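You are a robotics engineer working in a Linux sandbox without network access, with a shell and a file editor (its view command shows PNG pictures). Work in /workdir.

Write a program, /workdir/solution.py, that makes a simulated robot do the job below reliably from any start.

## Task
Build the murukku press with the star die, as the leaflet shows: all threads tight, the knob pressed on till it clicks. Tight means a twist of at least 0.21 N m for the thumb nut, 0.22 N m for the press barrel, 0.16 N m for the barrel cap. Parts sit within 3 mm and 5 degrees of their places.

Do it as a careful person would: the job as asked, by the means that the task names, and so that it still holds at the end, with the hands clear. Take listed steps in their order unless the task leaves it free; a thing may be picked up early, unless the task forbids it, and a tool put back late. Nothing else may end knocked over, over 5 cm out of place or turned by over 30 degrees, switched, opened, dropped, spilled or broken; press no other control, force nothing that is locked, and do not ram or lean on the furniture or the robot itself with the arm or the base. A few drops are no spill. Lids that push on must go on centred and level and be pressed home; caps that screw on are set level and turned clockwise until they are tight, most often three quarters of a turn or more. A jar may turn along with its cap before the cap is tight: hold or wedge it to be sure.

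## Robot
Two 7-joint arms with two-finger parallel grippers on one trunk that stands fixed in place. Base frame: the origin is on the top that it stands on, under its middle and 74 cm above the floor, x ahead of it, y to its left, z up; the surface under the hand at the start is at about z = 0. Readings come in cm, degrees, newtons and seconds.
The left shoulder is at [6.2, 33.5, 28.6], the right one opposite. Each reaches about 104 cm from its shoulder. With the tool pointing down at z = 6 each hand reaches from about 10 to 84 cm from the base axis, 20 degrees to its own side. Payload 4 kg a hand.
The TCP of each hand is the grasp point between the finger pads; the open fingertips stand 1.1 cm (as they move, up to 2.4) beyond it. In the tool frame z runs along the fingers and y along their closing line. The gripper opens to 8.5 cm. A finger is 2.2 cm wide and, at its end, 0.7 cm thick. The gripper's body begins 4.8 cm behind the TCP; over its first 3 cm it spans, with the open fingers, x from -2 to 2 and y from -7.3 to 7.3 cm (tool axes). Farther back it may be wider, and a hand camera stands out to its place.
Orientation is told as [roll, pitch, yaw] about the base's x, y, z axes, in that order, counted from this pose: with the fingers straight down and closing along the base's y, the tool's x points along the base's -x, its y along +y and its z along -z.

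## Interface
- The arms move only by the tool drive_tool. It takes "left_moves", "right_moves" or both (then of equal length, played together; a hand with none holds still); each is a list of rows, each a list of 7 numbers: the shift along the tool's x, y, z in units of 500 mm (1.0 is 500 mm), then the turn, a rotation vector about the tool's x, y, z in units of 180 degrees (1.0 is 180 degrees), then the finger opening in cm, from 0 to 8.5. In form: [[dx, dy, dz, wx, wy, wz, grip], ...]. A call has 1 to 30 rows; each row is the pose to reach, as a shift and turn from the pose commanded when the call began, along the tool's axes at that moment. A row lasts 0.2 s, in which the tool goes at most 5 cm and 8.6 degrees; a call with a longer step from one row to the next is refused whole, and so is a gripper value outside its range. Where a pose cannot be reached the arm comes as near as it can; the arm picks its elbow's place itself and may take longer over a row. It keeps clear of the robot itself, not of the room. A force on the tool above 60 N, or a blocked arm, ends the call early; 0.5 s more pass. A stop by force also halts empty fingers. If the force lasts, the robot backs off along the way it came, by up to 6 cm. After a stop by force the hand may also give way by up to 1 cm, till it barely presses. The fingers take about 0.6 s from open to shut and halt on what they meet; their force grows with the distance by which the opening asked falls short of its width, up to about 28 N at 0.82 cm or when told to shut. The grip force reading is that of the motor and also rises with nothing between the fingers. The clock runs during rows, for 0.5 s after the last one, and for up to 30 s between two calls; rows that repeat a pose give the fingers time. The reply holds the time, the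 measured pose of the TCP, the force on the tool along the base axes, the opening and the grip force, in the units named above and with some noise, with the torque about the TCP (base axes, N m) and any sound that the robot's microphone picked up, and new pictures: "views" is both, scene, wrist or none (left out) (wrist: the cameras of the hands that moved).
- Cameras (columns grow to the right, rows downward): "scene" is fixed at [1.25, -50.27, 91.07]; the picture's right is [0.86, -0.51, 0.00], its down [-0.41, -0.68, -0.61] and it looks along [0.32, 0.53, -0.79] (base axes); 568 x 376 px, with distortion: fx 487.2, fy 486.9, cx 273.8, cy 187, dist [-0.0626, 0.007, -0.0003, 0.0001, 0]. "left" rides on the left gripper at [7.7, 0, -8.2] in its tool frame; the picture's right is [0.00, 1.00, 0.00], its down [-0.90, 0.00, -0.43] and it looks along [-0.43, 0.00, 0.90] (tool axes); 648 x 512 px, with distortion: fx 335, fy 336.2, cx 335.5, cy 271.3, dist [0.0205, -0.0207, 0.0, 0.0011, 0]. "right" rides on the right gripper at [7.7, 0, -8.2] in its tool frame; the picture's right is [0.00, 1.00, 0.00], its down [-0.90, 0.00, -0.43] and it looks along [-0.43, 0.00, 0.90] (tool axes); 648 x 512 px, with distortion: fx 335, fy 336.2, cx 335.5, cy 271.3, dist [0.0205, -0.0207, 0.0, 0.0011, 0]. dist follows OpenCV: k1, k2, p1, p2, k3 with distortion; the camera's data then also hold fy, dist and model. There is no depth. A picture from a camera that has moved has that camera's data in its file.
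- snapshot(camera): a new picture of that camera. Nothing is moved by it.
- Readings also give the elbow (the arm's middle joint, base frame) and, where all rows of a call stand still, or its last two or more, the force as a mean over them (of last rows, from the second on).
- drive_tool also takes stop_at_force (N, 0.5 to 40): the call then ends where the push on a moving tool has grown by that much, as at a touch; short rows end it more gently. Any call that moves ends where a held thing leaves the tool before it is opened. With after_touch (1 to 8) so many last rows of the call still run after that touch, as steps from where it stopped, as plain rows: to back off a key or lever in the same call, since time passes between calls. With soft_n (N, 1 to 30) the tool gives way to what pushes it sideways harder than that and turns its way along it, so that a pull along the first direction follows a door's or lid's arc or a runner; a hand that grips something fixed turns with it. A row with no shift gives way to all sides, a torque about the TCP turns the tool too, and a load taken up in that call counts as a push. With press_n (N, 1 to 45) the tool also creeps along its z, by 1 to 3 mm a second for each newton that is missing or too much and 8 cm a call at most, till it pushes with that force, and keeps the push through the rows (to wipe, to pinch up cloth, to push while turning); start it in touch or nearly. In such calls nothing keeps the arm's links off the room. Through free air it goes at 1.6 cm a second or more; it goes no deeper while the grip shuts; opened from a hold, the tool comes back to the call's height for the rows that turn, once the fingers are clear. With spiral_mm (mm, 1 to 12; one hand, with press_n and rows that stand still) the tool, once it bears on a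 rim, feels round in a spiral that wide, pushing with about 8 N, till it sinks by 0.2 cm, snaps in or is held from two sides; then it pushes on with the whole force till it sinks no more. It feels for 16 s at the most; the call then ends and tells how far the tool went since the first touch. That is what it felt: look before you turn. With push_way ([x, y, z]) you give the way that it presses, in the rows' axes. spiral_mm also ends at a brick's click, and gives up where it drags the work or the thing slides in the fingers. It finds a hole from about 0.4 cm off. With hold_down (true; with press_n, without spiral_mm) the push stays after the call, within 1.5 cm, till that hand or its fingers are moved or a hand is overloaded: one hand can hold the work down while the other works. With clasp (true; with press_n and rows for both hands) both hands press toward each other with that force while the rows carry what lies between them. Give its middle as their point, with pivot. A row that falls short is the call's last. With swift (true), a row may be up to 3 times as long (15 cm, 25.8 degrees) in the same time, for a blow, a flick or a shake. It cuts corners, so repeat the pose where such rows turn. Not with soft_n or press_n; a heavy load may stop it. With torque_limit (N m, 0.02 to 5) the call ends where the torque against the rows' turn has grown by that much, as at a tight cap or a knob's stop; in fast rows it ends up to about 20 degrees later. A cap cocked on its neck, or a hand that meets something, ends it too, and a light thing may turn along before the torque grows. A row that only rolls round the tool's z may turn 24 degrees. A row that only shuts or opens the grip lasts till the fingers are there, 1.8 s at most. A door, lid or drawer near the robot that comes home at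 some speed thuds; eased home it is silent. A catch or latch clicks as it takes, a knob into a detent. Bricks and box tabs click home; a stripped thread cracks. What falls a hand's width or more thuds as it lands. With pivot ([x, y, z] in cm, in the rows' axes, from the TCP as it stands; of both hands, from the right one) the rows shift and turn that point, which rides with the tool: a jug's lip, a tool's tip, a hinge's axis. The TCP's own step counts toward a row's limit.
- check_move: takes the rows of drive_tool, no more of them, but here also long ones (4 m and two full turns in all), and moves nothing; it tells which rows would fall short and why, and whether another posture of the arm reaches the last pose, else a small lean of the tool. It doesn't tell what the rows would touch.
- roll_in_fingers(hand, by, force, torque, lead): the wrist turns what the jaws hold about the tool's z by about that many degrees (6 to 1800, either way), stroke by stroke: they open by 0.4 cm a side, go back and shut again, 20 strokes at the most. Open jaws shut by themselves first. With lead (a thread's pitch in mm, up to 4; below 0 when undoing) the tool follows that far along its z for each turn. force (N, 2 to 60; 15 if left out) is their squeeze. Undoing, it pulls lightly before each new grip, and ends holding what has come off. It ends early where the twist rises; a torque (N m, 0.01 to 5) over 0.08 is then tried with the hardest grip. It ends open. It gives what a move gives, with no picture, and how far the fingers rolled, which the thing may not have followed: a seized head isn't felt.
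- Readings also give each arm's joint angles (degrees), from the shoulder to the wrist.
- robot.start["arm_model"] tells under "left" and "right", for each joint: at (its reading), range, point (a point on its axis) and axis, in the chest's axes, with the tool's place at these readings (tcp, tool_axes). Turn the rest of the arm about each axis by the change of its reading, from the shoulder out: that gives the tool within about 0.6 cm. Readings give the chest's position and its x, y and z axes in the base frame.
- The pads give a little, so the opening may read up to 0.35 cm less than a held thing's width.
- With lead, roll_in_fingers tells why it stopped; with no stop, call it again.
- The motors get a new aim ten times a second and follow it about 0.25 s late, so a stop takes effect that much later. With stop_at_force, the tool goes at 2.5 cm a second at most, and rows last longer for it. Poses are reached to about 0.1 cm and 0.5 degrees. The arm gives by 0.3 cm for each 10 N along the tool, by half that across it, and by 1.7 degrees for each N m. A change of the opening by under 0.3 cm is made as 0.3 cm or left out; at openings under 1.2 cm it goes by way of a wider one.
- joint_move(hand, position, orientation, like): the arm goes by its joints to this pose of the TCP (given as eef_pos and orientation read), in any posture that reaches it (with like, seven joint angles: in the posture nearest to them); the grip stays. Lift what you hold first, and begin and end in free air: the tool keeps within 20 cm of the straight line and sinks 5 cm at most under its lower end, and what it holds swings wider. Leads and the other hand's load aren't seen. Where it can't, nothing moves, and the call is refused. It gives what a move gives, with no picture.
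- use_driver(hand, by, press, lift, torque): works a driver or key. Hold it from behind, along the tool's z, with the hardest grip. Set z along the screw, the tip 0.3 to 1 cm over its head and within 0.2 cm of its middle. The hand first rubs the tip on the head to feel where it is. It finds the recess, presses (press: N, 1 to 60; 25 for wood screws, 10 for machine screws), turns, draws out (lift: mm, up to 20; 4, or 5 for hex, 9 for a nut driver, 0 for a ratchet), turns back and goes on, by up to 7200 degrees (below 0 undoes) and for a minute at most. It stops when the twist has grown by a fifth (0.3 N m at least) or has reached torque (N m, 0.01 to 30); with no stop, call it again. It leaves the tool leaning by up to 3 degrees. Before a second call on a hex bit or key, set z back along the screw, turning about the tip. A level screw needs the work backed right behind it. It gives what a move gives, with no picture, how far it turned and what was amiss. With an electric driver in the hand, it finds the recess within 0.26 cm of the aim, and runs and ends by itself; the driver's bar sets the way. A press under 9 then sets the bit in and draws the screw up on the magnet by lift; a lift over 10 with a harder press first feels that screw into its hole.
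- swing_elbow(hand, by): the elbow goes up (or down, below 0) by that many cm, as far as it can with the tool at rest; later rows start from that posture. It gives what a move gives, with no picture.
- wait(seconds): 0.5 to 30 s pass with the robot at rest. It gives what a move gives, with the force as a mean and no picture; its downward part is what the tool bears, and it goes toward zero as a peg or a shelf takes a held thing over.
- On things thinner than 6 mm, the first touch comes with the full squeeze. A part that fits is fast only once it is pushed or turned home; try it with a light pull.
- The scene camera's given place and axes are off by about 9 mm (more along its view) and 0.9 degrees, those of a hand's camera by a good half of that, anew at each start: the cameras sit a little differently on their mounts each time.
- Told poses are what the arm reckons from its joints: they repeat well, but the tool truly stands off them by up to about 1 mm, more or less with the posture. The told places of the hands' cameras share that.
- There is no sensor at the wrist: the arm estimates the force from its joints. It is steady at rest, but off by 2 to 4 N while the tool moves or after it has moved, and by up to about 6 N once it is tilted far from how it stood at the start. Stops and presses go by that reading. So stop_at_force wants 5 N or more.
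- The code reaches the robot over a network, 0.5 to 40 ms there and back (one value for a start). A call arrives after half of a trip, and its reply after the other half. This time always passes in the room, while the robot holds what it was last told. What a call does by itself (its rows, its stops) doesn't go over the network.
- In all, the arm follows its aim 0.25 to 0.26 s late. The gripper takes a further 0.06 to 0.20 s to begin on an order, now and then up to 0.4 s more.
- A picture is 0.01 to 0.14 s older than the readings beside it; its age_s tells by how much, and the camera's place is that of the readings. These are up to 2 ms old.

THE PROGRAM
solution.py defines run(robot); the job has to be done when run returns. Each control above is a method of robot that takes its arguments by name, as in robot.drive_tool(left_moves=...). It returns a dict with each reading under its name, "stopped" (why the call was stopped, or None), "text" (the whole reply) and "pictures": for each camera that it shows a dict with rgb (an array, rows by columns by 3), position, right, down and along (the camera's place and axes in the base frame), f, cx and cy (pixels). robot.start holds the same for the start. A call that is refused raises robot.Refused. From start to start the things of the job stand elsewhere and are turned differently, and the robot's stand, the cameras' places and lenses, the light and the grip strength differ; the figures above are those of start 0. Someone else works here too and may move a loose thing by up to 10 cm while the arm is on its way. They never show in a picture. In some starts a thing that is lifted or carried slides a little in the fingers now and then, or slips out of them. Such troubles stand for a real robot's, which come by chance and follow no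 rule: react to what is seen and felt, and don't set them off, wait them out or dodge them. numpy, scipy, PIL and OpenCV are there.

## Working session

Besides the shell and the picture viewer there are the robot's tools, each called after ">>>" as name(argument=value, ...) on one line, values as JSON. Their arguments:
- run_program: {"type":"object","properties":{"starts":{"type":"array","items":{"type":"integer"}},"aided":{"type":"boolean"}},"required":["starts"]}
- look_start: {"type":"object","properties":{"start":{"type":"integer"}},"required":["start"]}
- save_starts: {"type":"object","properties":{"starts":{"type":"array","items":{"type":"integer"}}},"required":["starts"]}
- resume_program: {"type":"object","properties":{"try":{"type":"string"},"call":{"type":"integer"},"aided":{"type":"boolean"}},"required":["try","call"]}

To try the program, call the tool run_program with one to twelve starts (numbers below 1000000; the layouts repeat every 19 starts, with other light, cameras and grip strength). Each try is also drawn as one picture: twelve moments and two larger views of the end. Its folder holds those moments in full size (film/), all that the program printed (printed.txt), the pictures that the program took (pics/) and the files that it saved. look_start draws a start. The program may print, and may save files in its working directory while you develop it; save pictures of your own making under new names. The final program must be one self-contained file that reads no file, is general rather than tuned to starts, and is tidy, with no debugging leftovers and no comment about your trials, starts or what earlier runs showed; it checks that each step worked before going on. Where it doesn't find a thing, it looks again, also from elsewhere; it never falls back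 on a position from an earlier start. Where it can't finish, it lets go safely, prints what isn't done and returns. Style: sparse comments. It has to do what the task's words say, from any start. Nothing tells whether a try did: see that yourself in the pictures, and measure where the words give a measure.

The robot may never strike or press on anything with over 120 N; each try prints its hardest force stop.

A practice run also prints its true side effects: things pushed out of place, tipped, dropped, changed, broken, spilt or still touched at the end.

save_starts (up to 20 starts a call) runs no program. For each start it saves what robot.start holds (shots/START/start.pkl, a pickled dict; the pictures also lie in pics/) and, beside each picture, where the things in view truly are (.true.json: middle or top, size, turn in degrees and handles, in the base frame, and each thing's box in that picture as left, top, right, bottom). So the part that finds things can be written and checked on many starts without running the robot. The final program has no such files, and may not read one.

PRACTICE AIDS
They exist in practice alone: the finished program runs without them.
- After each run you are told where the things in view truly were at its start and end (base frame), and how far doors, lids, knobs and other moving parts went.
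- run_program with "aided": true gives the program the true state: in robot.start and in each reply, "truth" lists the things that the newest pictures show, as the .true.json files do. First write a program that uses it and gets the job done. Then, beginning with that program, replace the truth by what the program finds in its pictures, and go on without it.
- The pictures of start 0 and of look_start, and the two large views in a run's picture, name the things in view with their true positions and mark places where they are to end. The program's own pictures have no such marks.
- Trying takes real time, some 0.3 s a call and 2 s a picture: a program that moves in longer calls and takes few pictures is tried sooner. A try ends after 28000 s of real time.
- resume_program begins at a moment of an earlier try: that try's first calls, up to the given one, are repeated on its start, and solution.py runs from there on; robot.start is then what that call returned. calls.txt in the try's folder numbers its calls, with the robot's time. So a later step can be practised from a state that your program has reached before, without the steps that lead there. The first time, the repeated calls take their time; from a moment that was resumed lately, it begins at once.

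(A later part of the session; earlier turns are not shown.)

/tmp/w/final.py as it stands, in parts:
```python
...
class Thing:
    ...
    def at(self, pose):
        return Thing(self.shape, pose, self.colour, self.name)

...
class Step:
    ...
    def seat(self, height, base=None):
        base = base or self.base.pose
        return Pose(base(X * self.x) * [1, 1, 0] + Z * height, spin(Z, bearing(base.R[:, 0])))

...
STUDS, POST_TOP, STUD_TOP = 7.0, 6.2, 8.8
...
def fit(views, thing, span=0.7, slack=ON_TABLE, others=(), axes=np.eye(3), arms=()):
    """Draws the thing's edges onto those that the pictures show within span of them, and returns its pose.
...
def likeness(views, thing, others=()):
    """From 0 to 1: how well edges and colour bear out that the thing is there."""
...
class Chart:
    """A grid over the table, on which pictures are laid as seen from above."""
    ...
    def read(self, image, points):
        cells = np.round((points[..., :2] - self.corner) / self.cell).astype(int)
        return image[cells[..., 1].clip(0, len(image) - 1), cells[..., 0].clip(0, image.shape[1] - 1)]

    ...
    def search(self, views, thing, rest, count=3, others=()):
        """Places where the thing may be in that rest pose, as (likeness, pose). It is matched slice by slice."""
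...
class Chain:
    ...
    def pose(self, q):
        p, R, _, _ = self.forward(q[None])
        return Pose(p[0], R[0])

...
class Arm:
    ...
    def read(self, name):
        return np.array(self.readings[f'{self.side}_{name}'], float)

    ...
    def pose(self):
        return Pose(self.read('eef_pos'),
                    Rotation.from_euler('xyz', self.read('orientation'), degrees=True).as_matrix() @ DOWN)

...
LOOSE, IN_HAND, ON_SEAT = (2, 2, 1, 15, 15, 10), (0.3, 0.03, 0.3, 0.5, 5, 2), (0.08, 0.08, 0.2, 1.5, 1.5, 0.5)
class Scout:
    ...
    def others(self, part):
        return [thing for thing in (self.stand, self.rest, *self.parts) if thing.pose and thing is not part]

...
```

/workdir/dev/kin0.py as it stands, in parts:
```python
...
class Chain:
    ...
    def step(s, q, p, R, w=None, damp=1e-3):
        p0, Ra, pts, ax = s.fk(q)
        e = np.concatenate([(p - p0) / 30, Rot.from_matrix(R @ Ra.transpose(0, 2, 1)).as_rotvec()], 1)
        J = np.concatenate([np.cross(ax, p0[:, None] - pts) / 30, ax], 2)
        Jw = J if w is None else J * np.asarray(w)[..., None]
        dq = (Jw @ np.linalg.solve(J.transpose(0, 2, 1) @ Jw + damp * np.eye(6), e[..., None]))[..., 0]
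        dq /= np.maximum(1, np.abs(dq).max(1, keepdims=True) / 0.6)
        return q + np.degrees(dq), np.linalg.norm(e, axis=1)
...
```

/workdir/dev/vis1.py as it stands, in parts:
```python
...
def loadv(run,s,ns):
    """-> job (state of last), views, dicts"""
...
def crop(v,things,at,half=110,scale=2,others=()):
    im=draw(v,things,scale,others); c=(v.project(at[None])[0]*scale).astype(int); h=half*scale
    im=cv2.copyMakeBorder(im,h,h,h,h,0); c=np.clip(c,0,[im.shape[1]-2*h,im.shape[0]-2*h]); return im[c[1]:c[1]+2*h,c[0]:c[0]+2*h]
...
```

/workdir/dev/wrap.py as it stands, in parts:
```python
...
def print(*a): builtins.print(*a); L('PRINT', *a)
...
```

View /workdir/my/a.jpg

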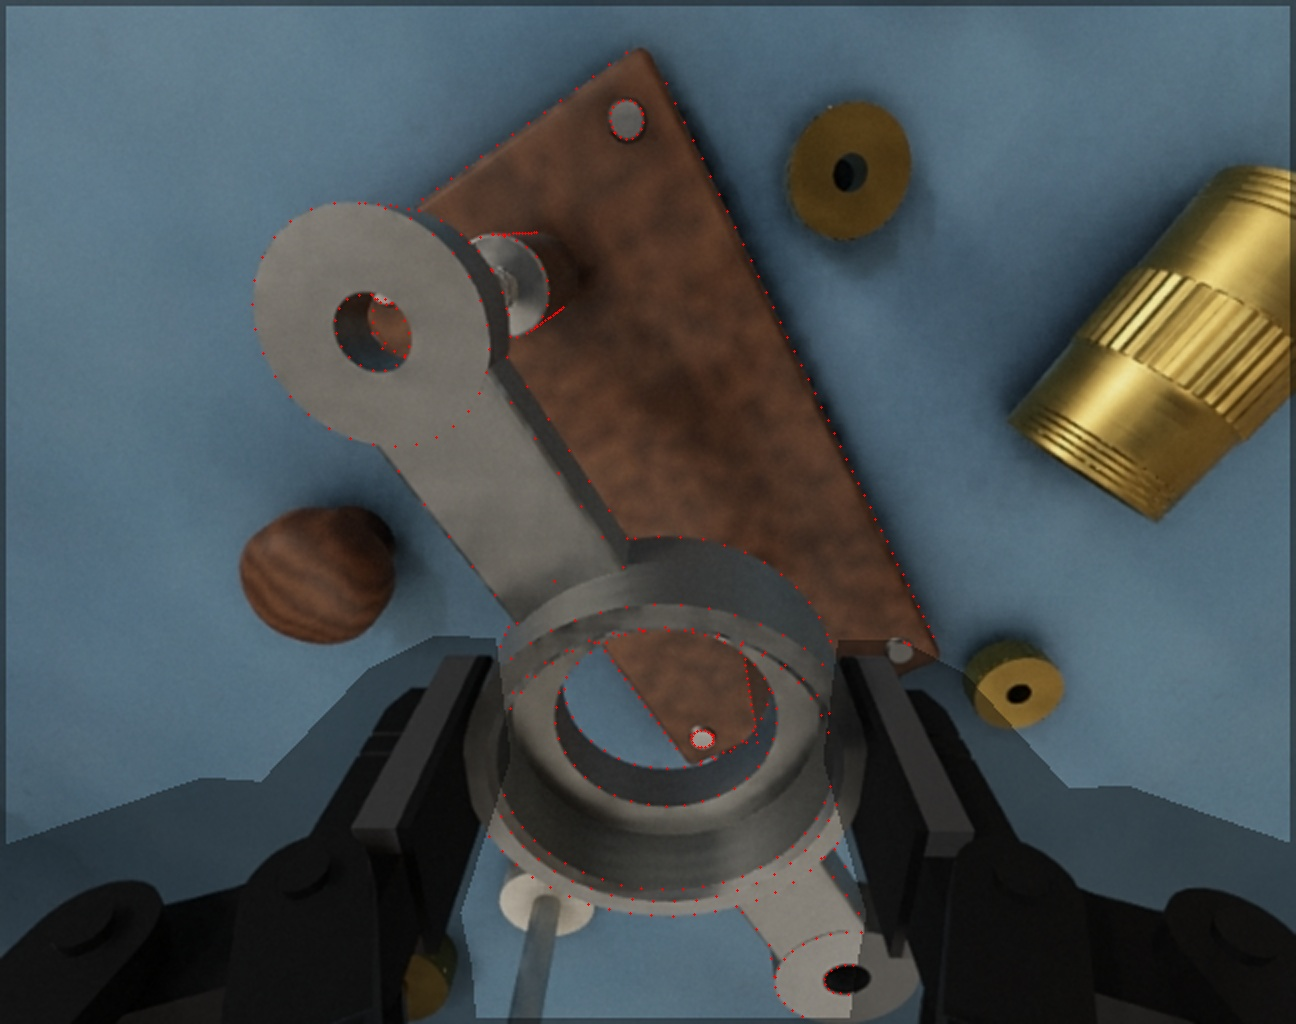

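```bash
cd /workdir; grep -n "" runs/024_start70/log.txt | cut -c1-250 | awk '/t12[5-9][0-9]\.|t13[0-4][0-9]\./ || /look 4[0-3]/'; echo; grep -n "" runs/024_start76/log.txt | cut -c1-250 | grep -B22 -A45 "PRINT barrel: it meets"
```

```text
250:look 40 lower [([39.0, -10.0, 23.4], 0)]
259:look 41 put_down [([52.0, -10.0, 4.4], 0)]
269:look 42 reach_seat [([38.9, -10.0, 13.7], 0)]
277:look 43 put_down [([25.0, -10.0, 9.4], 1)]
302:  t1256.0 r1668 r roll_ {'by': -720, 'force': 30, 'torque': 0.99, 'lead': -2.0} [ 39.01 -10.04  13.62] [ 0.2 -0.3 78.9] F [ 1.3  0.4 -4.2] g 4.75 [-10  51 -77 108  54  68 172] it has come off its thread and is still held {'fingers rolled': -410.0
303:  t1256.7 r1669 r drive  [ 39.01 -10.04  13.61] [ 0.2 -0.3 78.9] F [ 1.   0.3 -4.3] g 4.75 [-10  51 -77 108  54  68 172]  
304:  t1258.4 r1671 r drive {'stop_at_force': 20} [ 39.02 -10.08  16.29] [ 0.3 -0.3 78.9] F [ 1.3  0.2 -4.5] g 4.75 [-12  52 -83 106  54  75 172]  
305:  t1283.9 r1717 r joint  [ 24.46 -22.26  20.89] [ 2.3 35.5 27.5] F [ 3.6  1.3 -2.6] g 4.75 [-15  39 -65 109  18  87 146]  
306:  t1286.5 r1720 r joint  [ 15.11 -18.01  33.  ] [-34.7  55.1 -50.4] F [ 3.7  2.5 -5.5] g 4.75 [-18  26 -45 111 -20 100 121]  
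307:  t1288.4 r1723 r joint  [ 27.09 -19.16  30.89] [ -80.9   38.9 -134.3] F [ 6.1  1.7 -7.4] g 4.75 [-30  41 -23 111 -35  99  99]  
308:  t1290.3 r1725 r joint  [ 38.56 -29.45  22.  ] [-90.   0. 180.] F [ 5.8  1.  -8.7] g 4.75 [-41  56  -1 110 -50  98  78]  
309:  t1291.3 r1726 r joint  [ 35.97 -31.71  16.98] [-89.9   0.  179.9] F [ 6.5  1.3 -9.5] g 4.75 [-45  62   0 109 -46  96  84]  
310:  t1294.2 r1729 l joint  [42.02 68.49 45.11] [ -12.7   30.2 -139.5] F [ 0.6 -0.2 -0.9] g 8.51 [-33   5   3  83  16  63 -12]  
311:  t1296.0 r1731 l joint  [55.57 64.13 46.28] [ -17.2   44.9 -157.3] F [-0.7 -0.2 -2. ] g 8.51 [-20   8   4  88  24  42 -18]  
312:  t1297.9 r1733 l joint  [67.65 51.8  47.92] [-23.2  57.6 178.2] F [ 0.8 -1.7 -0.5] g 8.51 [ -7  10   5  93  32  21 -24]  
313:  t1299.7 r1735 l joint  [73.86 32.45 49.07] [-29.7  67.9 148.6] F [-0.3 -1.4  0.8] g 8.51 [  5  12   5  97  38   0 -27]  
314:  t1301.4 r1737 l joint  [70.48  9.98 49.14] [-35.8  75.9 115.5] F [ 1.2 -2.8  0.1] g 8.51 [ 14  14   1 102  46 -21 -33]  
315:  t1303.9 r1740 l joint  [57.04 -9.39 48.72] [-32.9  83.5  88.8] F [ 2.2 -4.2 -2.1] g 8.51 [ 25  17   0 106  55 -42 -40]  
316:  t1305.7 r1742 l joint  [ 36.05 -20.56  47.92] [ 87.9  86.  177.9] F [ 1.4 -4.5 -1.4] g 8.51 [ 38  19   2 111  64 -63 -48]  
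317:  t1309.3 r1746 l joint  [ 36.05 -20.61  17.06] [ 88.5  85.9 177.9] F [ 1.  -6.1 -0.9] g 8.51 [ 36  62   0 117  54 -89  -5]  
320:  t1311.8 r1750 l drive  [ 35.99 -22.04  16.91] [ 102.4   86.1 -166.7] F [ 0.4 -4.4 -0.4] g 6.05 [ 38  63  -2 116  50 -89  -4]  
321:  t1315.5 r1754 l drive {'stop_at_force': 10} [ 36.09 -29.08  17.03] [ 102.8   86.1 -166.3] F [ 2.3 -3.8 -0.7] g 6.05 [ 43  64  -5 107  45 -81  -8]  
322:  t1316.9 r1756 l drive  [ 36.02 -29.05  17.01] [ 101.1   86.1 -168.2] F [ 1.4 -4.7 -0.2] g 4.73 [ 44  63  -4 107  44 -81  -8]  
323:  t1317.8 r1758 r drive  [ 36.   -31.66  17.03] [-89.9   0.  180. ] F [ 6.7  1.1 -6.4] g 6.05 [-45  62   0 109 -46  96  84]  
324:  t1319.5 r1760 r drive  [ 35.99 -39.67  17.03] [-89.9   0.  179.9] F [ 5.3  1.8 -6.8] g 6.05 [-50  64   2  97 -41 106  79]  
325:  t1320.6 r1762 r drive  [ 36.   -39.65  17.02] [-89.9   0.  180. ] F [ 5.5  1.5 -6.7] g 8.51 [-50  64   2  97 -41 106  79]  
326:  t1324.7 r1768 r joint  [ 31.45 -52.16  28.36] [-44.3 -18.8 169. ] F [ 3.1  0.1 -4.4] g 8.51 [-55  32   2  85 -20 106  40]  
327:  t1327.4 r1772 r joint  [ 21.47 -59.88  48.03] [ -0.1   0.  120.1] F [ 1.5 -1.  -1.4] g 8.51 [-58   1   3  74   0 105   0]  
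328:  t1329.6 r1776 l joint  [ 36.02 -29.04  22.  ] [  99.3   86.1 -169.9] F [ 2.8 -5.6 -5.5] g 4.73 [ 42  56  -6 109  45 -76 -10]  
329:  t1332.2 r1779 l joint  [ 47.01 -29.49  15.36] [ 24.7  64.5 134.9] F [ 3.  -3.4 -3.9] g 4.73 [ 44  51  -6 100  34 -40 -24]  
330:  t1334.9 r1783 l joint  [ 52.98 -23.68  13.27] [ 19.6  42.1 155.1] F [ 2.2 -2.1 -5.8] g 4.73 [ 47  46  -3  91  20  -3 -36]  
331:  t1337.6 r1787 l joint  [ 49.58 -16.61  15.25] [ 13.4  19.7 176.1] F [ 2.3 -1.2 -5.2] g 4.73 [ 50  41  -2  82  10  34 -52]  
332:  t1340.2 r1790 l joint  [ 38.95 -10.05  22.  ] [   0.3   -0.1 -165.1] F [ 0.2 -1.7 -3.7] g 4.73 [ 52  35   0  73   0  71 -67]  
333:  t1341.3 r1792 l joint  [ 38.92 -10.01  15.93] [   0.3   -0.1 -165.1] F [ 0.2 -1.2 -4.8] g 4.73 [ 52  38   0  79   0  62 -67]  
336:  t1343.5 r1795 l drive  [39.11 -9.99 14.37] [  -0.1   -0.3 -165.1] F [ 0.7 -0.4 -4.5] g 4.73 [ 52  40   0  80   0  61 -67]  
337:  t1346.8 r1801 l drive {'stop_at_force': 7} [ 39.05 -10.05  13.41] [  -0.6   -0.5 -165.1] F [ 0.4 -2.1 -3.3] g 4.73 [ 52  41   0  80   0  60 -67] stopped in row 12 (left hand): the force on the tool changed by as much as was asked; the commanded
339:  t1347.7 r1802 l drive  [39.14 -9.97 13.43] [  -0.6   -0.5 -165.1] F [ 0.9 -1.5 -1.7] g 5.76 [ 52  41   0  80   0  60 -67]  
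340:  t1348.5 r1803 l drive {'stop_at_force': 14} [ 38.98 -10.06  13.05] [  -0.1   -0.3 -165.1] F [ 0.9 -0.7 -0.8] g 5.76 [ 52  41   0  80   0  59 -67]  

465:  t1702.8 r2289 l joint  [35.76 -2.52 27.92] [-105.4   20.9  -18.5] F [-0.9 -2.6  0.6] g 8.48 [  10   57    1  120  -88  105 -115]  
466:  t1705.0 r2291 l joint  [ 26.99 -10.61  12.02] [-88.2  85.4   1.6] F [-1.8 -3.3  1.4] g 8.48 [  24   76   -8  135 -116   97 -144]  
467:look 76 hand_over [([27.0, -20.5, 12.0], 90)]
468:hold barrel [-0.05  0.02 -0.25] [ 0.1 -0.6 -0. ] 0.78
469:  t1707.4 r2294 l drive  [ 26.82 -11.85  12.  ] [-88.7  85.4   1.7] F [-1.4 -1.6  0.9] g 6.08 [  25   76   -9  135 -119   97 -144]  
470:  t1711.0 r2298 l drive {'stop_at_force': 10} [ 26.94 -18.82  12.01] [-89.   85.4   1.4] F [-1.6 -1.2  0.3] g 6.08 [  32   74  -16  127 -129   91 -150]  
471:  t1712.6 r2300 l drive  [ 26.99 -18.86  12.  ] [-89.   85.4   1.5] F [-1.3 -1.1  0.7] g 4.76 [  32   74  -16  127 -129   91 -150]  
472:  t1713.5 r2301 r drive  [ 27.1  -21.81  11.99] [ -89.6    0.  -179.9] F [ 0.  -0.2  3.6] g 6.08 [-44  72   0 129 -48  75 105]  
473:  t1715.2 r2303 r drive  [ 27.12 -29.85  12.01] [ -89.5    0.  -180. ] F [-0.3 -0.5  2.4] g 6.08 [-50  69   4 119 -39  86  98]  
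474:  t1716.3 r2305 r drive  [ 27.11 -29.85  12.02] [ -89.5    0.  -179.9] F [-0.4 -0.2  2.4] g 8.53 [-50  69   4 119 -39  86  98]  
475:  t1720.4 r2310 r joint  [ 29.06 -49.43  22.12] [-47.2 -17.5 173.2] F [-0.4  0.1  2.3] g 8.53 [-55  35   2  96 -20  96  49]  
476:  t1723.5 r2314 r joint  [ 21.56 -59.84  48.04] [ -0.1   0.1 120.1] F [ 1.5  1.2 -0.3] g 8.53 [-59   1   1  74   0 105   0]  
477:  t1726.2 r2318 l joint  [ 15.47 -20.11  19.46] [-97.5  30.8 -38.6] F [-2.1 -3.7 -4.5] g 4.76 [  36   65  -14  114  -97   84 -121]  
478:  t1728.8 r2322 l joint  [ 10.61 -14.3   17.47] [-75.9 -21.5 -71. ] F [-1.4 -2.5 -4.8] g 4.76 [ 42  55  -8 101 -64  80 -94]  
479:  t1731.4 r2326 l joint  [19.88 -9.72 13.67] [ -20.5  -37.2 -141.9] F [-2.  -1.5 -3.4] g 4.76 [ 46  46  -5  87 -32  75 -66]  
480:  t1734.1 r2329 l joint  [39.07 -9.94 20.95] [  0.1  -0.1 165.1] F [-2.7  1.  -3.4] g 4.76 [ 52  36  -1  74   0  70 -38]  
481:  t1735.2 r2330 l joint  [39.02 -9.9  15.91] [  0.    0.2 165.1] F [-1.1  0.9 -2.5] g 4.76 [ 52  39  -1  79   1  62 -38]  
482:look 77 lower [([39.0, -9.9, 14.3], 1)]
483:hold barrel [-0.11 -0.02  0.5 ] [ 0.5  0.9 -0.1] 0.72
484:  t1737.4 r2334 l drive  [ 39.16 -10.1   14.63] [  0.4  -0.7 165. ] F [ 0.2  2.6 -1.8] g 4.76 [ 51  40  -1  79   0  61 -37]  
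485:  t1740.3 r2338 l drive {'stop_at_force': 7} [ 39.18 -10.11  13.25] [  0.4  -0.7 165. ] F [-0.6  0.7 -3. ] g 4.72 [ 51  41  -1  80   0  59 -37]  
486:  t1742.2 r2340 l drive {'stop_at_force': 20} [ 39.22 -10.08  16.48] [  0.4  -0.7 165.1] F [-1.4  1.3 -3.5] g 4.72 [ 51  39  -1  77   0  64 -37]  
487:PRINT barrel: it meets no thread
488:  t1746.5 r2346 l joint  [ 29.47 -12.15  16.47] [  0.4  -0.7 165.1] F [-2.4  2.6 -2.5] g 4.72 [ 61  34  -2  86   0  60 -48]  
489:  t1747.8 r2348 l joint  [ 29.5  -12.16   8.96] [  0.4  -0.7 165.1] F [-1.8  1.6 -1.1] g 4.72 [ 61  40  -2  91   0  49 -48]  
490:  t1749.3 r2349 l joint  [ 25.13 -13.07   8.94] [  0.4  -0.7 145.1] F [-0.4  0.7 -3.7] g 4.72 [ 67  40   0  93  -1  48 -32]  
491:look 78 put_down [([25.0, -13.0, 7.6], 5)]
492:hold barrel [-0.05  0.   -0.48] [-0.3 -5.4 -0.3] 0.84
493:  t1751.4 r2353 l drive  [ 25.07 -13.09   6.2 ] [  0.5   4.6 144.7] F [-0.9  0.2 -2.8] g 4.72 [ 70  40   2  99   2  37 -34]  
494:  t1754.2 r2355 l drive {'stop_at_force': 7} [ 25.04 -13.09   5.05] [  0.3   4.4 144.7] F [-2.9  2.2  0.7] g 4.72 [ 70  41   2  99   2  36 -35]  
495:  t1754.9 r2356 l drive  [ 25.05 -13.08   5.06] [  0.4   4.4 144.7] F [-2.2  1.  -2.5] g 4.72 [ 70  41   2  99   2  36 -34]  
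496:  t1755.8 r2357 l drive  [ 25.07 -13.12   5.09] [  0.4   4.5 144.7] F [-2.8  0.8 -0.4] g 6.36 [ 70  41   2  99   2  36 -34]  
497:  t1757.5 r2358 l drive  [ 24.54 -12.74  13.12] [  0.5   4.5 144.7] F [-1.   1.8 -0.4] g 6.36 [ 70  33   2  96   2  47 -35]  
498:  t1758.6 r2359 l drive  [ 24.55 -12.74  13.1 ] [  0.4   4.5 144.7] F [-1.   1.8 -0.3] g 8.53 [ 70  33   2  96   2  47 -35]  
499:===== barrel
500:  t1765.2 r2368 l joint  [ 25.03 -13.02  13.16] [ -0.2   0.1 160. ] F [-0.8  2.5 -1. ] g 8.53 [ 68  36   0  91   0  54 -48]  
501:look 79 fetch [([25.0, -13.1, 3.8], 0)]
502:still_there True [ 25.03 -13.03   3.75] 0 0.78
503:  t1768.0 r2371 l drive  [ 25.06 -13.02  11.17] [ -0.2   0.1 160. ] F [-1.1  1.5 -2. ] g 6.84 [ 68  37   0  92   0  51 -48]  
504:  t1770.9 r2372 l drive {'stop_at_force': 10} [ 25.   -13.03   5.12] [ -0.2   0.1 160. ] F [-0.6  0.5  0.4] g 6.84 [ 68  43   0  95   0  42 -48]  
505:look 80 pick [([25.0, -13.1, 3.8], 0)]
506:still_there True [ 25.02 -13.06   3.74] 0 0.51
507:  t1773.9 r2375 l drive  [ 25.02 -13.08   5.15] [ -0.2   0.1 160. ] F [-0.9  0.   0.3] g 4.8 [ 68  43   0  95   0  42 -48]  
508:  t1775.0 r2377 l drive  [ 25.   -13.03   8.7 ] [ -0.2   0.1 160. ] F [-0.7  0.2 -2.2] g 4.8 [ 68  40   0  93   0  47 -48]  
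509:  t1777.8 r2380 l joint  [ 29.31 -12.14   8.72] [  -0.2    0.1 -179.8] F [-1.1 -0.3 -2.5] g 4.8 [ 63  40   0  91   0  48 -63]  
510:  t1779.0 r2381 l joint  [ 29.26 -12.09  15.97] [  -0.2    0.1 -179.9] F [-1.9  1.4 -4. ] g 4.8 [ 63  35   0  87   0  59 -63]  
511:  t1780.3 r2382 l joint  [ 39.05 -10.    15.94] [  -0.2    0.  -179.9] F [-1.7  1.4 -3.4] g 4.8 [ 53  39   0  79   0  63 -52]  
512:look 81 lower [([39.0, -10.0, 14.6], 0)]
513:hold barrel [-0.11 -0.01  0.22] [ 0.1  0.6 -0. ] 0.73
514:  t1782.6 r2385 l drive  [ 39.2  -10.05  14.39] [  -0.3   -0.3 -179.9] F [-2.1  0.9 -2.5] g 4.8 [ 52  40   0  79   0  61 -52]  
515:  t1785.5 r2389 l drive {'stop_at_force': 7} [ 39.08 -10.07  13.37] [  -0.3   -0.3 -180. ] F [-1.8  1.5 -0.9] g 4.76 [ 52  41   0  80   0  60 -52] stopped in row 12 (left hand): the force on the tool changed by as much as was asked; the commanded
516:lower base moved [-0.01 -0.06 -0.  ] bottom [ 38.96 -10.04   7.99] seat [ 39.02 -10.01   8.2 ]
517:  t1786.4 r2390 l drive  [ 39.19 -10.11  13.4 ] [  -0.3   -0.3 -180. ] F [-0.7  1.6  0.5] g 5.72 [ 52  41   0  80   0  60 -52]  
518:  t1787.1 r2390 l drive {'stop_at_force': 14} [ 39.01 -10.03  13.08] [  -0.1    0.2 -179.9] F [-1.1  2.1  2.1] g 5.72 [ 53  41   0  81   0  58 -52]  
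519:  t1837.5 r2455 l roll_ {'by': 720, 'torque': 0.33, 'lead': 2.0} [ 39.   -10.05  12.73] [ 0.   0.  -0.4] F [-1.5  1.8 -0.2] g 7.12 [ 30  48 -42  80  34  64 103]  {'fingers rolled': 720.0, 'strokes': 5}
520:  t1838.2 r2456 l drive  [ 39.   -10.05  12.73] [ 0.   0.  -0.4] F [-1.6  1.8 -0.3] g 7.12 [ 30  48 -42  80  34  64 103]  
521:  t1838.9 r2457 l drive {'stop_at_force': 14} [ 39.01 -10.05  13.07] [ 0.   0.  -0.4] F [-0.2  2.4 -0.9] g 7.12 [ 30  48 -42  80  33  65 103]  
522:  t1879.4 r2513 l roll_ {'by': 720, 'torque': 0.33, 'lead': 2.0} [ 39.   -10.05  12.83] [ 0.2  0.1 50. ] F [0.2 2.1 0.5] g 7.12 [ 36  45 -29  80  23  61  61] the twist at the wrist rose to the torque asked for {'fingers rolled': 366.0, 'strokes':
523:  t1880.1 r2513 l drive  [ 39.01 -10.05  12.83] [ 0.2  0.1 50. ] F [0.2 2.  0.6] g 7.12 [ 36  45 -29  80  23  61  61]  
524:  t1880.8 r2514 l drive {'stop_at_force': 14} [39.06 -9.94 13.07] [ 0.2  0.1 50.1] F [-0.3  1.8 -0.3] g 7.12 [ 36  44 -29  80  23  62  61]  
525:  t1892.6 r2531 l roll_ {'by': 720, 'torque': 0.33, 'lead': 2.0} [39.05 -9.97 13.02] [ 0.   0.1 42.8] F [-3.1  1.8  1.3] g 7.16 [ 35  45 -31  80  24  62  67] the twist at the wrist rose to the torque asked for {'fingers rolled': 1.0, 'strokes': 2
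526:tighten True
527:  t1894.3 r2532 l drive  [39.03 -9.94 21.19] [ 0.   0.1 42.8] F [-1.4  2.3 -0.2] g 7.16 [ 35  40 -33  73  21  73  69]  
528:  t1895.5 r2533 l drive  [39.04 -9.93 21.2 ] [ 0.   0.1 42.8] F [-1.3  2.2 -0.2] g 8.53 [ 35  40 -33  73  21  73  69]  
529:look 82 confirm [([39.0, -10.0, 11.3], 0)]
530:===== plunger
531:  t1900.1 r2538 l joint  [ 51.99 -10.01  18.7 ] [ 0.1  0.3 45. ] F [-1.5  1.9 -0.2] g 8.53 [42 50 -2 51  1 79 92]  
532:look 83 fetch [([52.1, -10.1, 6.1], 0)]
```

```bash
cd /workdir; grep -v "joint " runs/024_start69/log.txt | cut -c1-240 | sed -n 110,150p; grep -n "^[0-9]* 20[0-9]\.\|^[0-9]* 19[0-9]\." runs/024_start69/calls.txt; grep -n "^[0-9]* 48[0-9]\." runs/024_start69/calls.txt
```

```text
===== yoke
look 38 peer [([37.5, -10.2, 6.2], 10)]
look 39 peer [([37.5, -10.2, 6.2], 10)]
look 40 peer [([37.5, -10.2, 6.2], 10)]
seek True [ 37.38 -10.45   5.03] 169 0.77
look 41 fetch [([37.5, -10.2, 6.2], 10)]
still_there True [ 37.46 -10.47   5.04] 169 0.67
  t567.4 r875 l drive  [37.59 -9.22 11.64] [ 0.8 10.6 87.3] F [0.6 1.1 1.8] g 7.84 [ 49  36   1  94 -12  43  53]  
  t570.5 r877 l drive {'stop_at_force': 10} [ 37.48 -10.31   5.76] [ 0.8 10.6 87.3] F [1.5 0.4 1.2] g 7.84 [ 49  43  -1  95 -13  35  53]  
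look 42 pick [([37.5, -10.2, 6.2], 10)]
still_there False None None None
  t575.9 r885 l drive  [37.65 -8.84 13.59] [ 0.8 10.6 87.3] F [ 1.4  0.8 -0.6] g 7.84 [ 49  34   1  94 -12  46  53]  
  t576.8 r886 l drive  [37.65 -8.86 13.6 ] [ 0.8 10.6 87.3] F [ 1.2  0.7 -0.5] g 8.51 [ 49  34   1  94 -12  46  53]  
look 43 peer [([37.5, -10.2, 6.2], 10)]
look 44 peer [([37.5, -10.2, 6.2], 10)]
look 45 peer [([37.5, -10.2, 6.2], 10)]
seek True [ 37.49 -10.28   5.85] 9 0.76
look 46 fetch [([37.5, -10.2, 6.2], 10)]
still_there True [ 37.47 -10.34   5.85] 9 0.58
  t643.3 r976 r drive  [36.87 -9.33 12.96] [  5.   -7.9 -92.4] F [ 0.5  0.5 -0.7] g 7.8 [ 42  26  -4 111  15  47  32]  
  t646.2 r978 r drive {'stop_at_force': 10} [ 37.38 -10.14   7.05] [  4.9  -7.9 -92.4] F [-0.3 -0.6  0.2] g 7.8 [ 42  33  -2 115  17  36  30]  
look 47 pick [([37.5, -10.2, 6.2], 10)]
still_there False None None None
  t651.9 r986 r drive  [36.75 -9.04 15.02] [  5.   -7.8 -92.4] F [ 1.  -0.2 -0.9] g 7.8 [ 41  24  -5 109  14  50  33]  
  t653.0 r987 r drive  [36.76 -9.05 15.03] [  5.   -7.8 -92.4] F [ 0.9 -0.3 -1. ] g 8.51 [ 41  24  -5 109  14  50  33]  
look 48 peer [([37.5, -10.2, 6.2], 10)]
look 49 peer [([37.5, -10.2, 6.2], 10)]
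look 50 peer [([37.5, -10.2, 6.2], 10)]
seek True [ 37.5  -10.23   6.19] 10 0.86
look 51 fetch [([37.5, -10.2, 6.2], 10)]
still_there True [ 37.49 -10.24   6.19] 10 0.79
  t712.7 r1071 r drive  [37.34 -8.98 13.33] [   4.    -9.6 -107.6] F [ 1.6 -0.4 -0.3] g 7.84 [ 43  28  -1 105  11  53  22]  
  t715.9 r1074 r drive {'stop_at_force': 10} [ 37.52 -10.02   7.4 ] [   4.    -9.6 -107.7] F [2.3 0.1 0.5] g 7.8 [ 42  34   0 110  13  43  20]  
look 52 pick [([37.5, -10.2, 6.2], 10)]
still_there True [ 37.46 -10.26   6.21] 10 0.83
  t721.3 r1081 r drive  [ 37.49 -10.     7.44] [   4.    -9.7 -107.6] F [2.1 0.  0.2] g 5.75 [ 42  34  -1 110  13  43  20]  
  t722.4 r1083 r drive  [ 37.48 -10.02  10.96] [   4.    -9.6 -107.6] F [ 0.9  0.  -3.1] g 5.75 [ 42  30  -1 108  12  49  22]  
look 53 lower [([39.0, -9.9, 12.4], 2)]
hold yoke [-0.   -0.03 -0.02] [-0.9  1.2 -0.2] 0.87
  t727.2 r1090 r drive  [ 39.07 -10.01  11.81] [  -0.9   -1.3 -119.8] F [ 1.   1.  -1.4] g 5.75 [ 34  28  -1 109   0  44  25]  
  t734.0 r1098 r drive {'stop_at_force': 7} [39.08 -9.99  8.55] [  -0.9   -1.3 -119.8] F [-0.3  1.2 -0.3] g 5.75 [ 34  32  -1 111   1  39  25] stopped in row 30 (right hand): the force on the tool changed by as much as was asked; the comman
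69:69 190.2 s drive_tool
70:70 191.7 s drive_tool
71:71 196.7 s drive_tool
72:72 198.1 s drive_tool
73:73 199.0 s drive_tool
74:74 200.7 s drive_tool
75:75 201.8 s drive_tool
76:76 204.1 s joint_move
77:77 205.2 s wait
78:78 205.2 s snapshot
161:161 480.4 s joint_move
162:162 482.4 s wait
163:163 483.7 s drive_tool
164:164 485.4 s drive_tool
165:165 486.6 s drive_tool
```

```bash
cd /workdir; export OMP_NUM_THREADS=1 OPENBLAS_NUM_THREADS=1; cat > /tmp/w/y.py <<'E'
exec(open('/workdir/dev/vis1.py').read())
ims=[]
for n in (18,19,21,38,39,41):
    j,vs,ds=loadv(24,69,[n]); v=vs[0]
    print(n,ds[0]['who'],[t for t in ds[0]['truth'] if 'yoke' in t['name']])
    ims.append(crop(v,[],np.array([39,-10,7.]),half=105 ,scale=2) if n not in (21,41) else cv2.resize(crop(v,[],np.array([39,-10,7.]),half=210 ,scale=1),(420,420)))
cv2.imwrite('/workdir/my/a.jpg',np.vstack([np.hstack(ims[:3]),np.hstack(ims[3:6])]))
E
python3 /tmp/w/y.py
```

```text
18 peer [{'name': 'press yoke', 'centre': [38.5, -10.2, 8.7], 'size': [16.8, 5.8, 2.1], 'yaw': -86.0, 'tilt': 10, 'foot_top_z': [6.0, 11.3]}]
19 peer [{'name': 'press yoke', 'centre': [38.5, -10.2, 8.7], 'size': [16.8, 5.8, 2.1], 'yaw': -86.0, 'tilt': 10, 'foot_top_z': [6.0, 11.3]}]
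21 fetch [{'name': 'press yoke', 'centre': [38.5, -10.2, 8.7], 'size': [16.8, 5.8, 2.1], 'yaw': -86.0, 'tilt': 10, 'foot_top_z': [6.0, 11.3]}]
38 peer [{'name': 'press yoke', 'centre': [37.5, -10.2, 6.2], 'size': [16.8, 5.8, 2.1], 'yaw': -78.0, 'tilt': 10, 'foot_top_z': [3.6, 8.7]}]
39 peer [{'name': 'press yoke', 'centre': [37.5, -10.2, 6.2], 'size': [16.8, 5.8, 2.1], 'yaw': -78.0, 'tilt': 10, 'foot_top_z': [3.6, 8.7]}]
41 fetch [{'name': 'press yoke', 'centre': [37.5, -10.2, 6.2], 'size': [16.8, 5.8, 2.1], 'yaw': -78.0, 'tilt': 10, 'foot_top_z': [3.6, 8.7]}]
```

View /workdir/my/a.jpg

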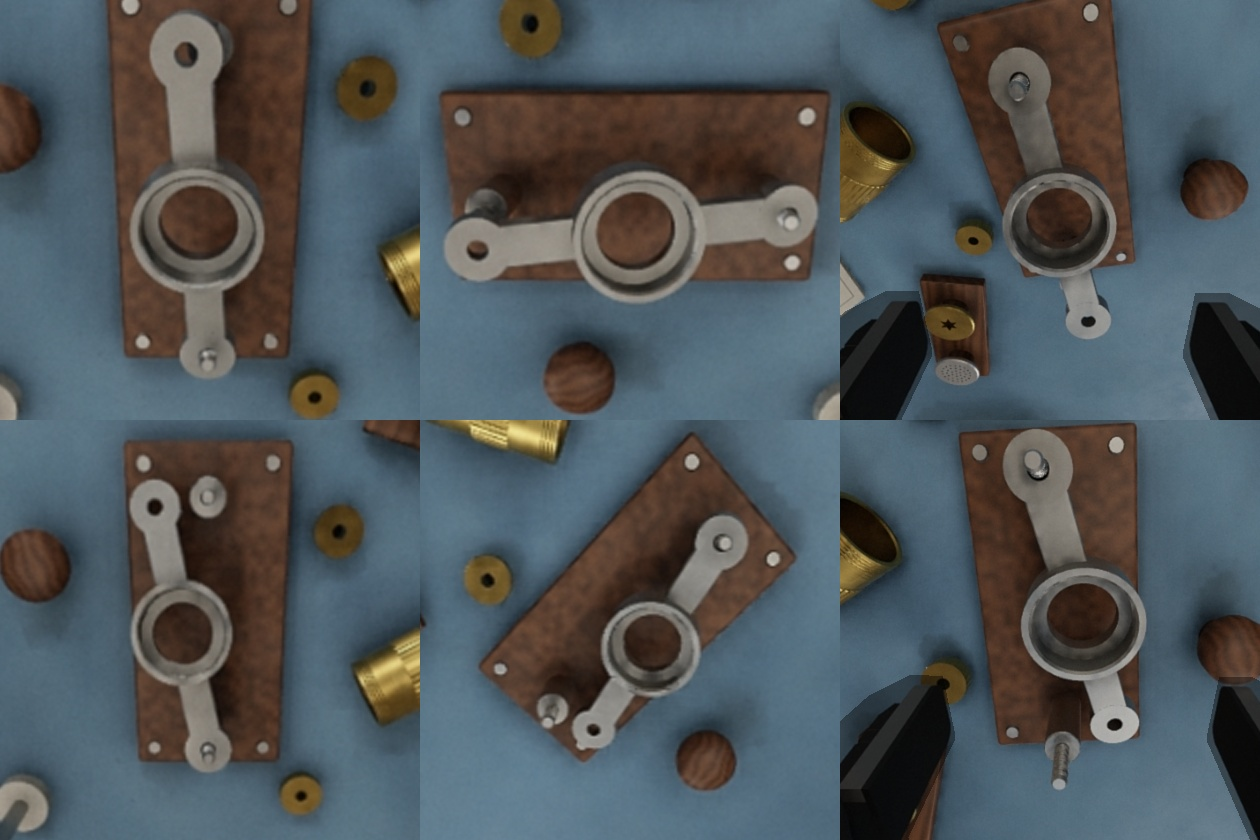

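```bash
cd /workdir; export OMP_NUM_THREADS=1 OPENBLAS_NUM_THREADS=1; cat dev/sub.py; cat dev/ev_seek.py; cat > /tmp/w/y.py <<'E'
exec(open('/workdir/dev/vis1.py').read())
for ns in ([38,39,40],[43,44,45],[18,19,20]):
    j,vs,ds=loadv(24,69,ns); step=j.steps[0]; part=step.part; others=j.others(part)
    over=Chart(j.stand.pose.p,(13,13))
    perched=[o for rest in part.rests for level in (1.4,POST_TOP+1.5) for o in over.search(vs,part,rest+Z*level,2,others)]
    print(ns,[t['centre'] for t in ds[0]['truth'] if 'yoke' in t['name']])
    for sc,p in perched+[(0,step.seat(h)) for h in (6.2,8.8)]:
        out=[f'{sc:.2f}']
        for k in range(4):
            p=fit(vs,part.at(p),0.7,LOOSE,others); out.append(f'| {p(part.shape.middle)} {p.tilt:.0f} {likeness(vs,part.at(p),others):.2f}')
        print(*out)
E
python3 /tmp/w/y.py
```

```text
def sub(f,a,b):
    f='/workdir/'+f; s=open(f).read(); assert s.count(a)==1,(f,a,s.count(a)); open(f,'w').write(s.replace(a,b))
def between(f,a,b,new):
    f='/workdir/'+f; s=open(f).read(); assert s.count(a)==1,(a,s.count(a)); i=s.index(a); k=s.index(b,i); open(f,'w').write(s[:i]+new+s[k:])
"""replays every logged seek (near-by stage) of the given runs"""
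exec(open('/workdir/dev/vis1.py').read())
import re
from multiprocessing import Pool
cases=[]
for f in sorted(sum([glob.glob(f'/workdir/runs/{r}_start*/log.txt') for r in sys.argv[1:]],[])):
    run,s=int(f[14:17]),int(f[23:-8]); ns=[]; k=0
    for l in open(f):
        if re.match(r'look \d+ peer',l): ns.append(int(l.split()[1]))
        if l.startswith('seek') and ns: 
            k+=1
            if k<5: cases.append((run,s,ns,l.strip()[5:]))
            ns=[]
def one(c):
    run,s,ns,old=c; j,vs,ds=loadv(run,s,ns); k=ds[0]['step']; st=j.steps[k]; p=st.part; t=time.time()
    near=np.mean([v.tool(Z*27) for v in vs],0); before={x:x.pose for x in j.others(p)}
    tr=[(np.array(t['centre']),t['tilt']) for d in ds for t in d['truth'] or [] if NAMES.get(t['name'])==(1 if k==2 else k)]
    r=j.seek(vs,st,near,25); e=min([np.linalg.norm(c-p.middle) for c,_ in tr],default=-1) if r else None
    moved=[(x.name,(x.pose.p-P.p).round(1).tolist()) for x,P in before.items() if x.pose is not P]
    sc=r and likeness(vs,p,j.others(p))
    if not r or e>.3 or moved or sc<.62: return f"{run} {s} {ns[0]} {p.name} {r} err {e and round(e,1)} {round(sc,2)} truth {tr[:1]} old {old} {moved} {time.time()-t:.0f}s"
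with Pool(2) as P:
    R=P.map(one,cases,1); print(len(cases),'cases'); print('\n'.join(filter(None,R)))
[38, 39, 40] [[37.5, -10.2, 6.2]]
0.46 | [37.12 -9.94  3.73] 13 0.51 | [ 37.41 -10.26   6.11] 10 0.82 | [ 37.41 -10.26   6.12] 10 0.82 | [ 37.4  -10.26   6.12] 10 0.82
0.22 | [37.64 -4.84  2.56] 7 0.23 | [37.65 -5.04  3.17] 9 0.23 | [37.75 -5.11  3.36] 11 0.23 | [37.84 -5.18  3.41] 15 0.24
0.50 | [ 37.42 -10.13   6.99] 5 0.63 | [ 37.41 -10.26   6.12] 10 0.82 | [ 37.41 -10.26   6.12] 10 0.82 | [ 37.41 -10.26   6.12] 10 0.82
0.22 | [38.77 -5.9   8.29] 12 0.23 | [38.72 -5.76  7.99] 21 0.25 | [38.65 -5.76  8.03] 24 0.27 | [38.6  -5.73  7.82] 25 0.26
0.45 | [ 37.38 -10.45   5.03] 169 0.77 | [ 37.39 -10.46   5.05] 169 0.77 | [ 37.39 -10.45   5.05] 169 0.77 | [ 37.39 -10.46   5.06] 169 0.77
0.22 | [37.84 -4.99  2.03] 167 0.27 | [37.86 -5.03  2.29] 167 0.25 | [37.87 -5.02  2.33] 165 0.25 | [37.9  -5.11  2.64] 157 0.27
0.40 | [ 37.38 -10.05   6.56] 179 0.61 | [ 37.39 -10.21   6.04] 175 0.67 | [ 37.39 -10.45   5.06] 169 0.76 | [ 37.39 -10.45   5.04] 169 0.77
0.20 | [38.75 -6.65  8.83] 174 0.21 | [38.77 -6.63  8.82] 171 0.22 | [38.77 -6.61  8.96] 172 0.21 | [38.75 -6.59  8.96] 172 0.21
0.00 | [38.62 -9.99  7.02] 4 0.45 | [38.56 -9.99  7.04] 12 0.45 | [ 38.5  -10.07   6.88] 19 0.45 | [ 38.42 -10.06   6.65] 27 0.45
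0.00 | [38.72 -9.94  8.4 ] 7 0.39 | [38.54 -9.96  7.53] 7 0.43 | [ 38.5  -10.06   6.96] 19 0.45 | [ 38.43 -10.05   6.68] 27 0.44
[43, 44, 45] [[37.5, -10.2, 6.2]]
0.45 | [ 37.49 -10.28   5.85] 9 0.76 | [ 37.44 -10.26   6.16] 10 0.81 | [ 37.44 -10.26   6.16] 10 0.81 | [ 37.44 -10.26   6.15] 10 0.81
0.33 | [36.8  -8.69  2.28] 6 0.35 | [36.96 -8.68  2.26] 14 0.38 | [37.08 -8.9   2.82] 18 0.38 | [37.27 -9.19  3.94] 17 0.41
0.49 | [ 37.45 -10.2    6.47] 9 0.75 | [ 37.44 -10.26   6.16] 10 0.81 | [ 37.44 -10.26   6.16] 10 0.81 | [ 37.44 -10.26   6.16] 10 0.81
0.20 | [38.84 -5.78  9.  ] 14 0.21 | [38.94 -5.86  9.02] 20 0.21 | [38.97 -5.87  9.02] 21 0.21 | [38.98 -5.89  9.06] 23 0.21
0.47 | [ 37.56 -10.43   5.19] 168 0.74 | [ 37.56 -10.43   5.2 ] 168 0.74 | [ 37.55 -10.43   5.21] 168 0.74 | [ 37.56 -10.43   5.21] 168 0.74
0.22 | [38.04 -4.91  1.69] 167 0.25 | [37.95 -4.97  1.71] 164 0.25 | [37.97 -5.24  1.21] 160 0.28 | [37.77 -5.38  1.12] 154 0.30
0.43 | [ 37.48 -10.12   6.42] 177 0.61 | [ 37.56 -10.42   5.2 ] 168 0.74 | [ 37.56 -10.43   5.2 ] 168 0.74 | [ 37.56 -10.43   5.21] 168 0.74
0.20 | [38.87 -6.29  8.51] 173 0.20 | [38.88 -6.25  8.37] 172 0.21 | [38.86 -6.18  8.16] 169 0.20 | [38.86 -6.16  8.13] 170 0.20
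0.00 | [38.6  -9.98  7.29] 7 0.44 | [ 38.55 -10.03   7.01] 19 0.44 | [ 38.55 -10.06   6.74] 26 0.45 | [ 38.58 -10.14   6.31] 28 0.43
0.00 | [ 38.68 -10.14   9.19] 4 0.34 | [38.54 -9.99  8.12] 6 0.43 | [ 38.52 -10.05   7.43] 13 0.45 | [ 38.52 -10.03   6.89] 25 0.45
[18, 19, 20] [[38.5, -10.2, 8.7]]
0.35 | [ 38.23 -10.28   4.35] 6 0.40 | [ 38.29 -10.22   5.37] 6 0.43 | [ 38.36 -10.18   7.15] 5 0.57 | [ 38.42 -10.25   8.63] 10 0.83
0.29 | [ 38.23 -11.97   2.85] 8 0.31 | [ 38.36 -11.72   3.7 ] 12 0.33 | [ 38.3  -11.35   5.  ] 12 0.34 | [ 38.27 -11.11   5.78] 13 0.37
0.62 | [ 38.42 -10.25   8.64] 10 0.83 | [ 38.42 -10.25   8.63] 10 0.83 | [ 38.42 -10.25   8.63] 10 0.83 | [ 38.42 -10.25   8.63] 10 0.83
0.17 | [ 40.3  -15.4    8.08] 1 0.19 | [ 40.34 -15.51   7.88] 1 0.19 | [ 40.36 -15.54   7.85] 1 0.19 | [ 40.37 -15.54   7.78] 1 0.20
0.33 | [ 38.5  -10.22   3.98] 167 0.35 | [ 38.45 -10.2    6.19] 176 0.53 | [ 38.44 -10.07   7.59] 170 0.72 | [ 38.38 -10.09   7.59] 171 0.72
0.26 | [38.44 -7.55  2.72] 176 0.28 | [38.44 -7.55  3.02] 172 0.27 | [38.38 -7.51  3.08] 174 0.28 | [38.37 -7.51  3.12] 174 0.28
0.56 | [ 38.37 -10.09   7.59] 170 0.73 | [ 38.38 -10.09   7.59] 170 0.72 | [ 38.38 -10.09   7.58] 171 0.72 | [ 38.37 -10.09   7.58] 170 0.73
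0.18 | [ 40.67 -15.55   8.35] 178 0.19 | [ 40.63 -15.47   8.  ] 176 0.20 | [ 40.5  -15.53   7.03] 175 0.23 | [ 40.49 -15.51   6.94] 174 0.21
0.00 | [ 38.45 -10.2    8.5 ] 7 0.64 | [ 38.42 -10.25   8.63] 10 0.84 | [ 38.42 -10.25   8.63] 10 0.84 | [ 38.42 -10.25   8.63] 10 0.84
0.00 | [ 38.41 -10.25   8.63] 10 0.81 | [ 38.42 -10.25   8.63] 10 0.84 | [ 38.42 -10.25   8.63] 10 0.84 | [ 38.42 -10.25   8.63] 10 0.83
```

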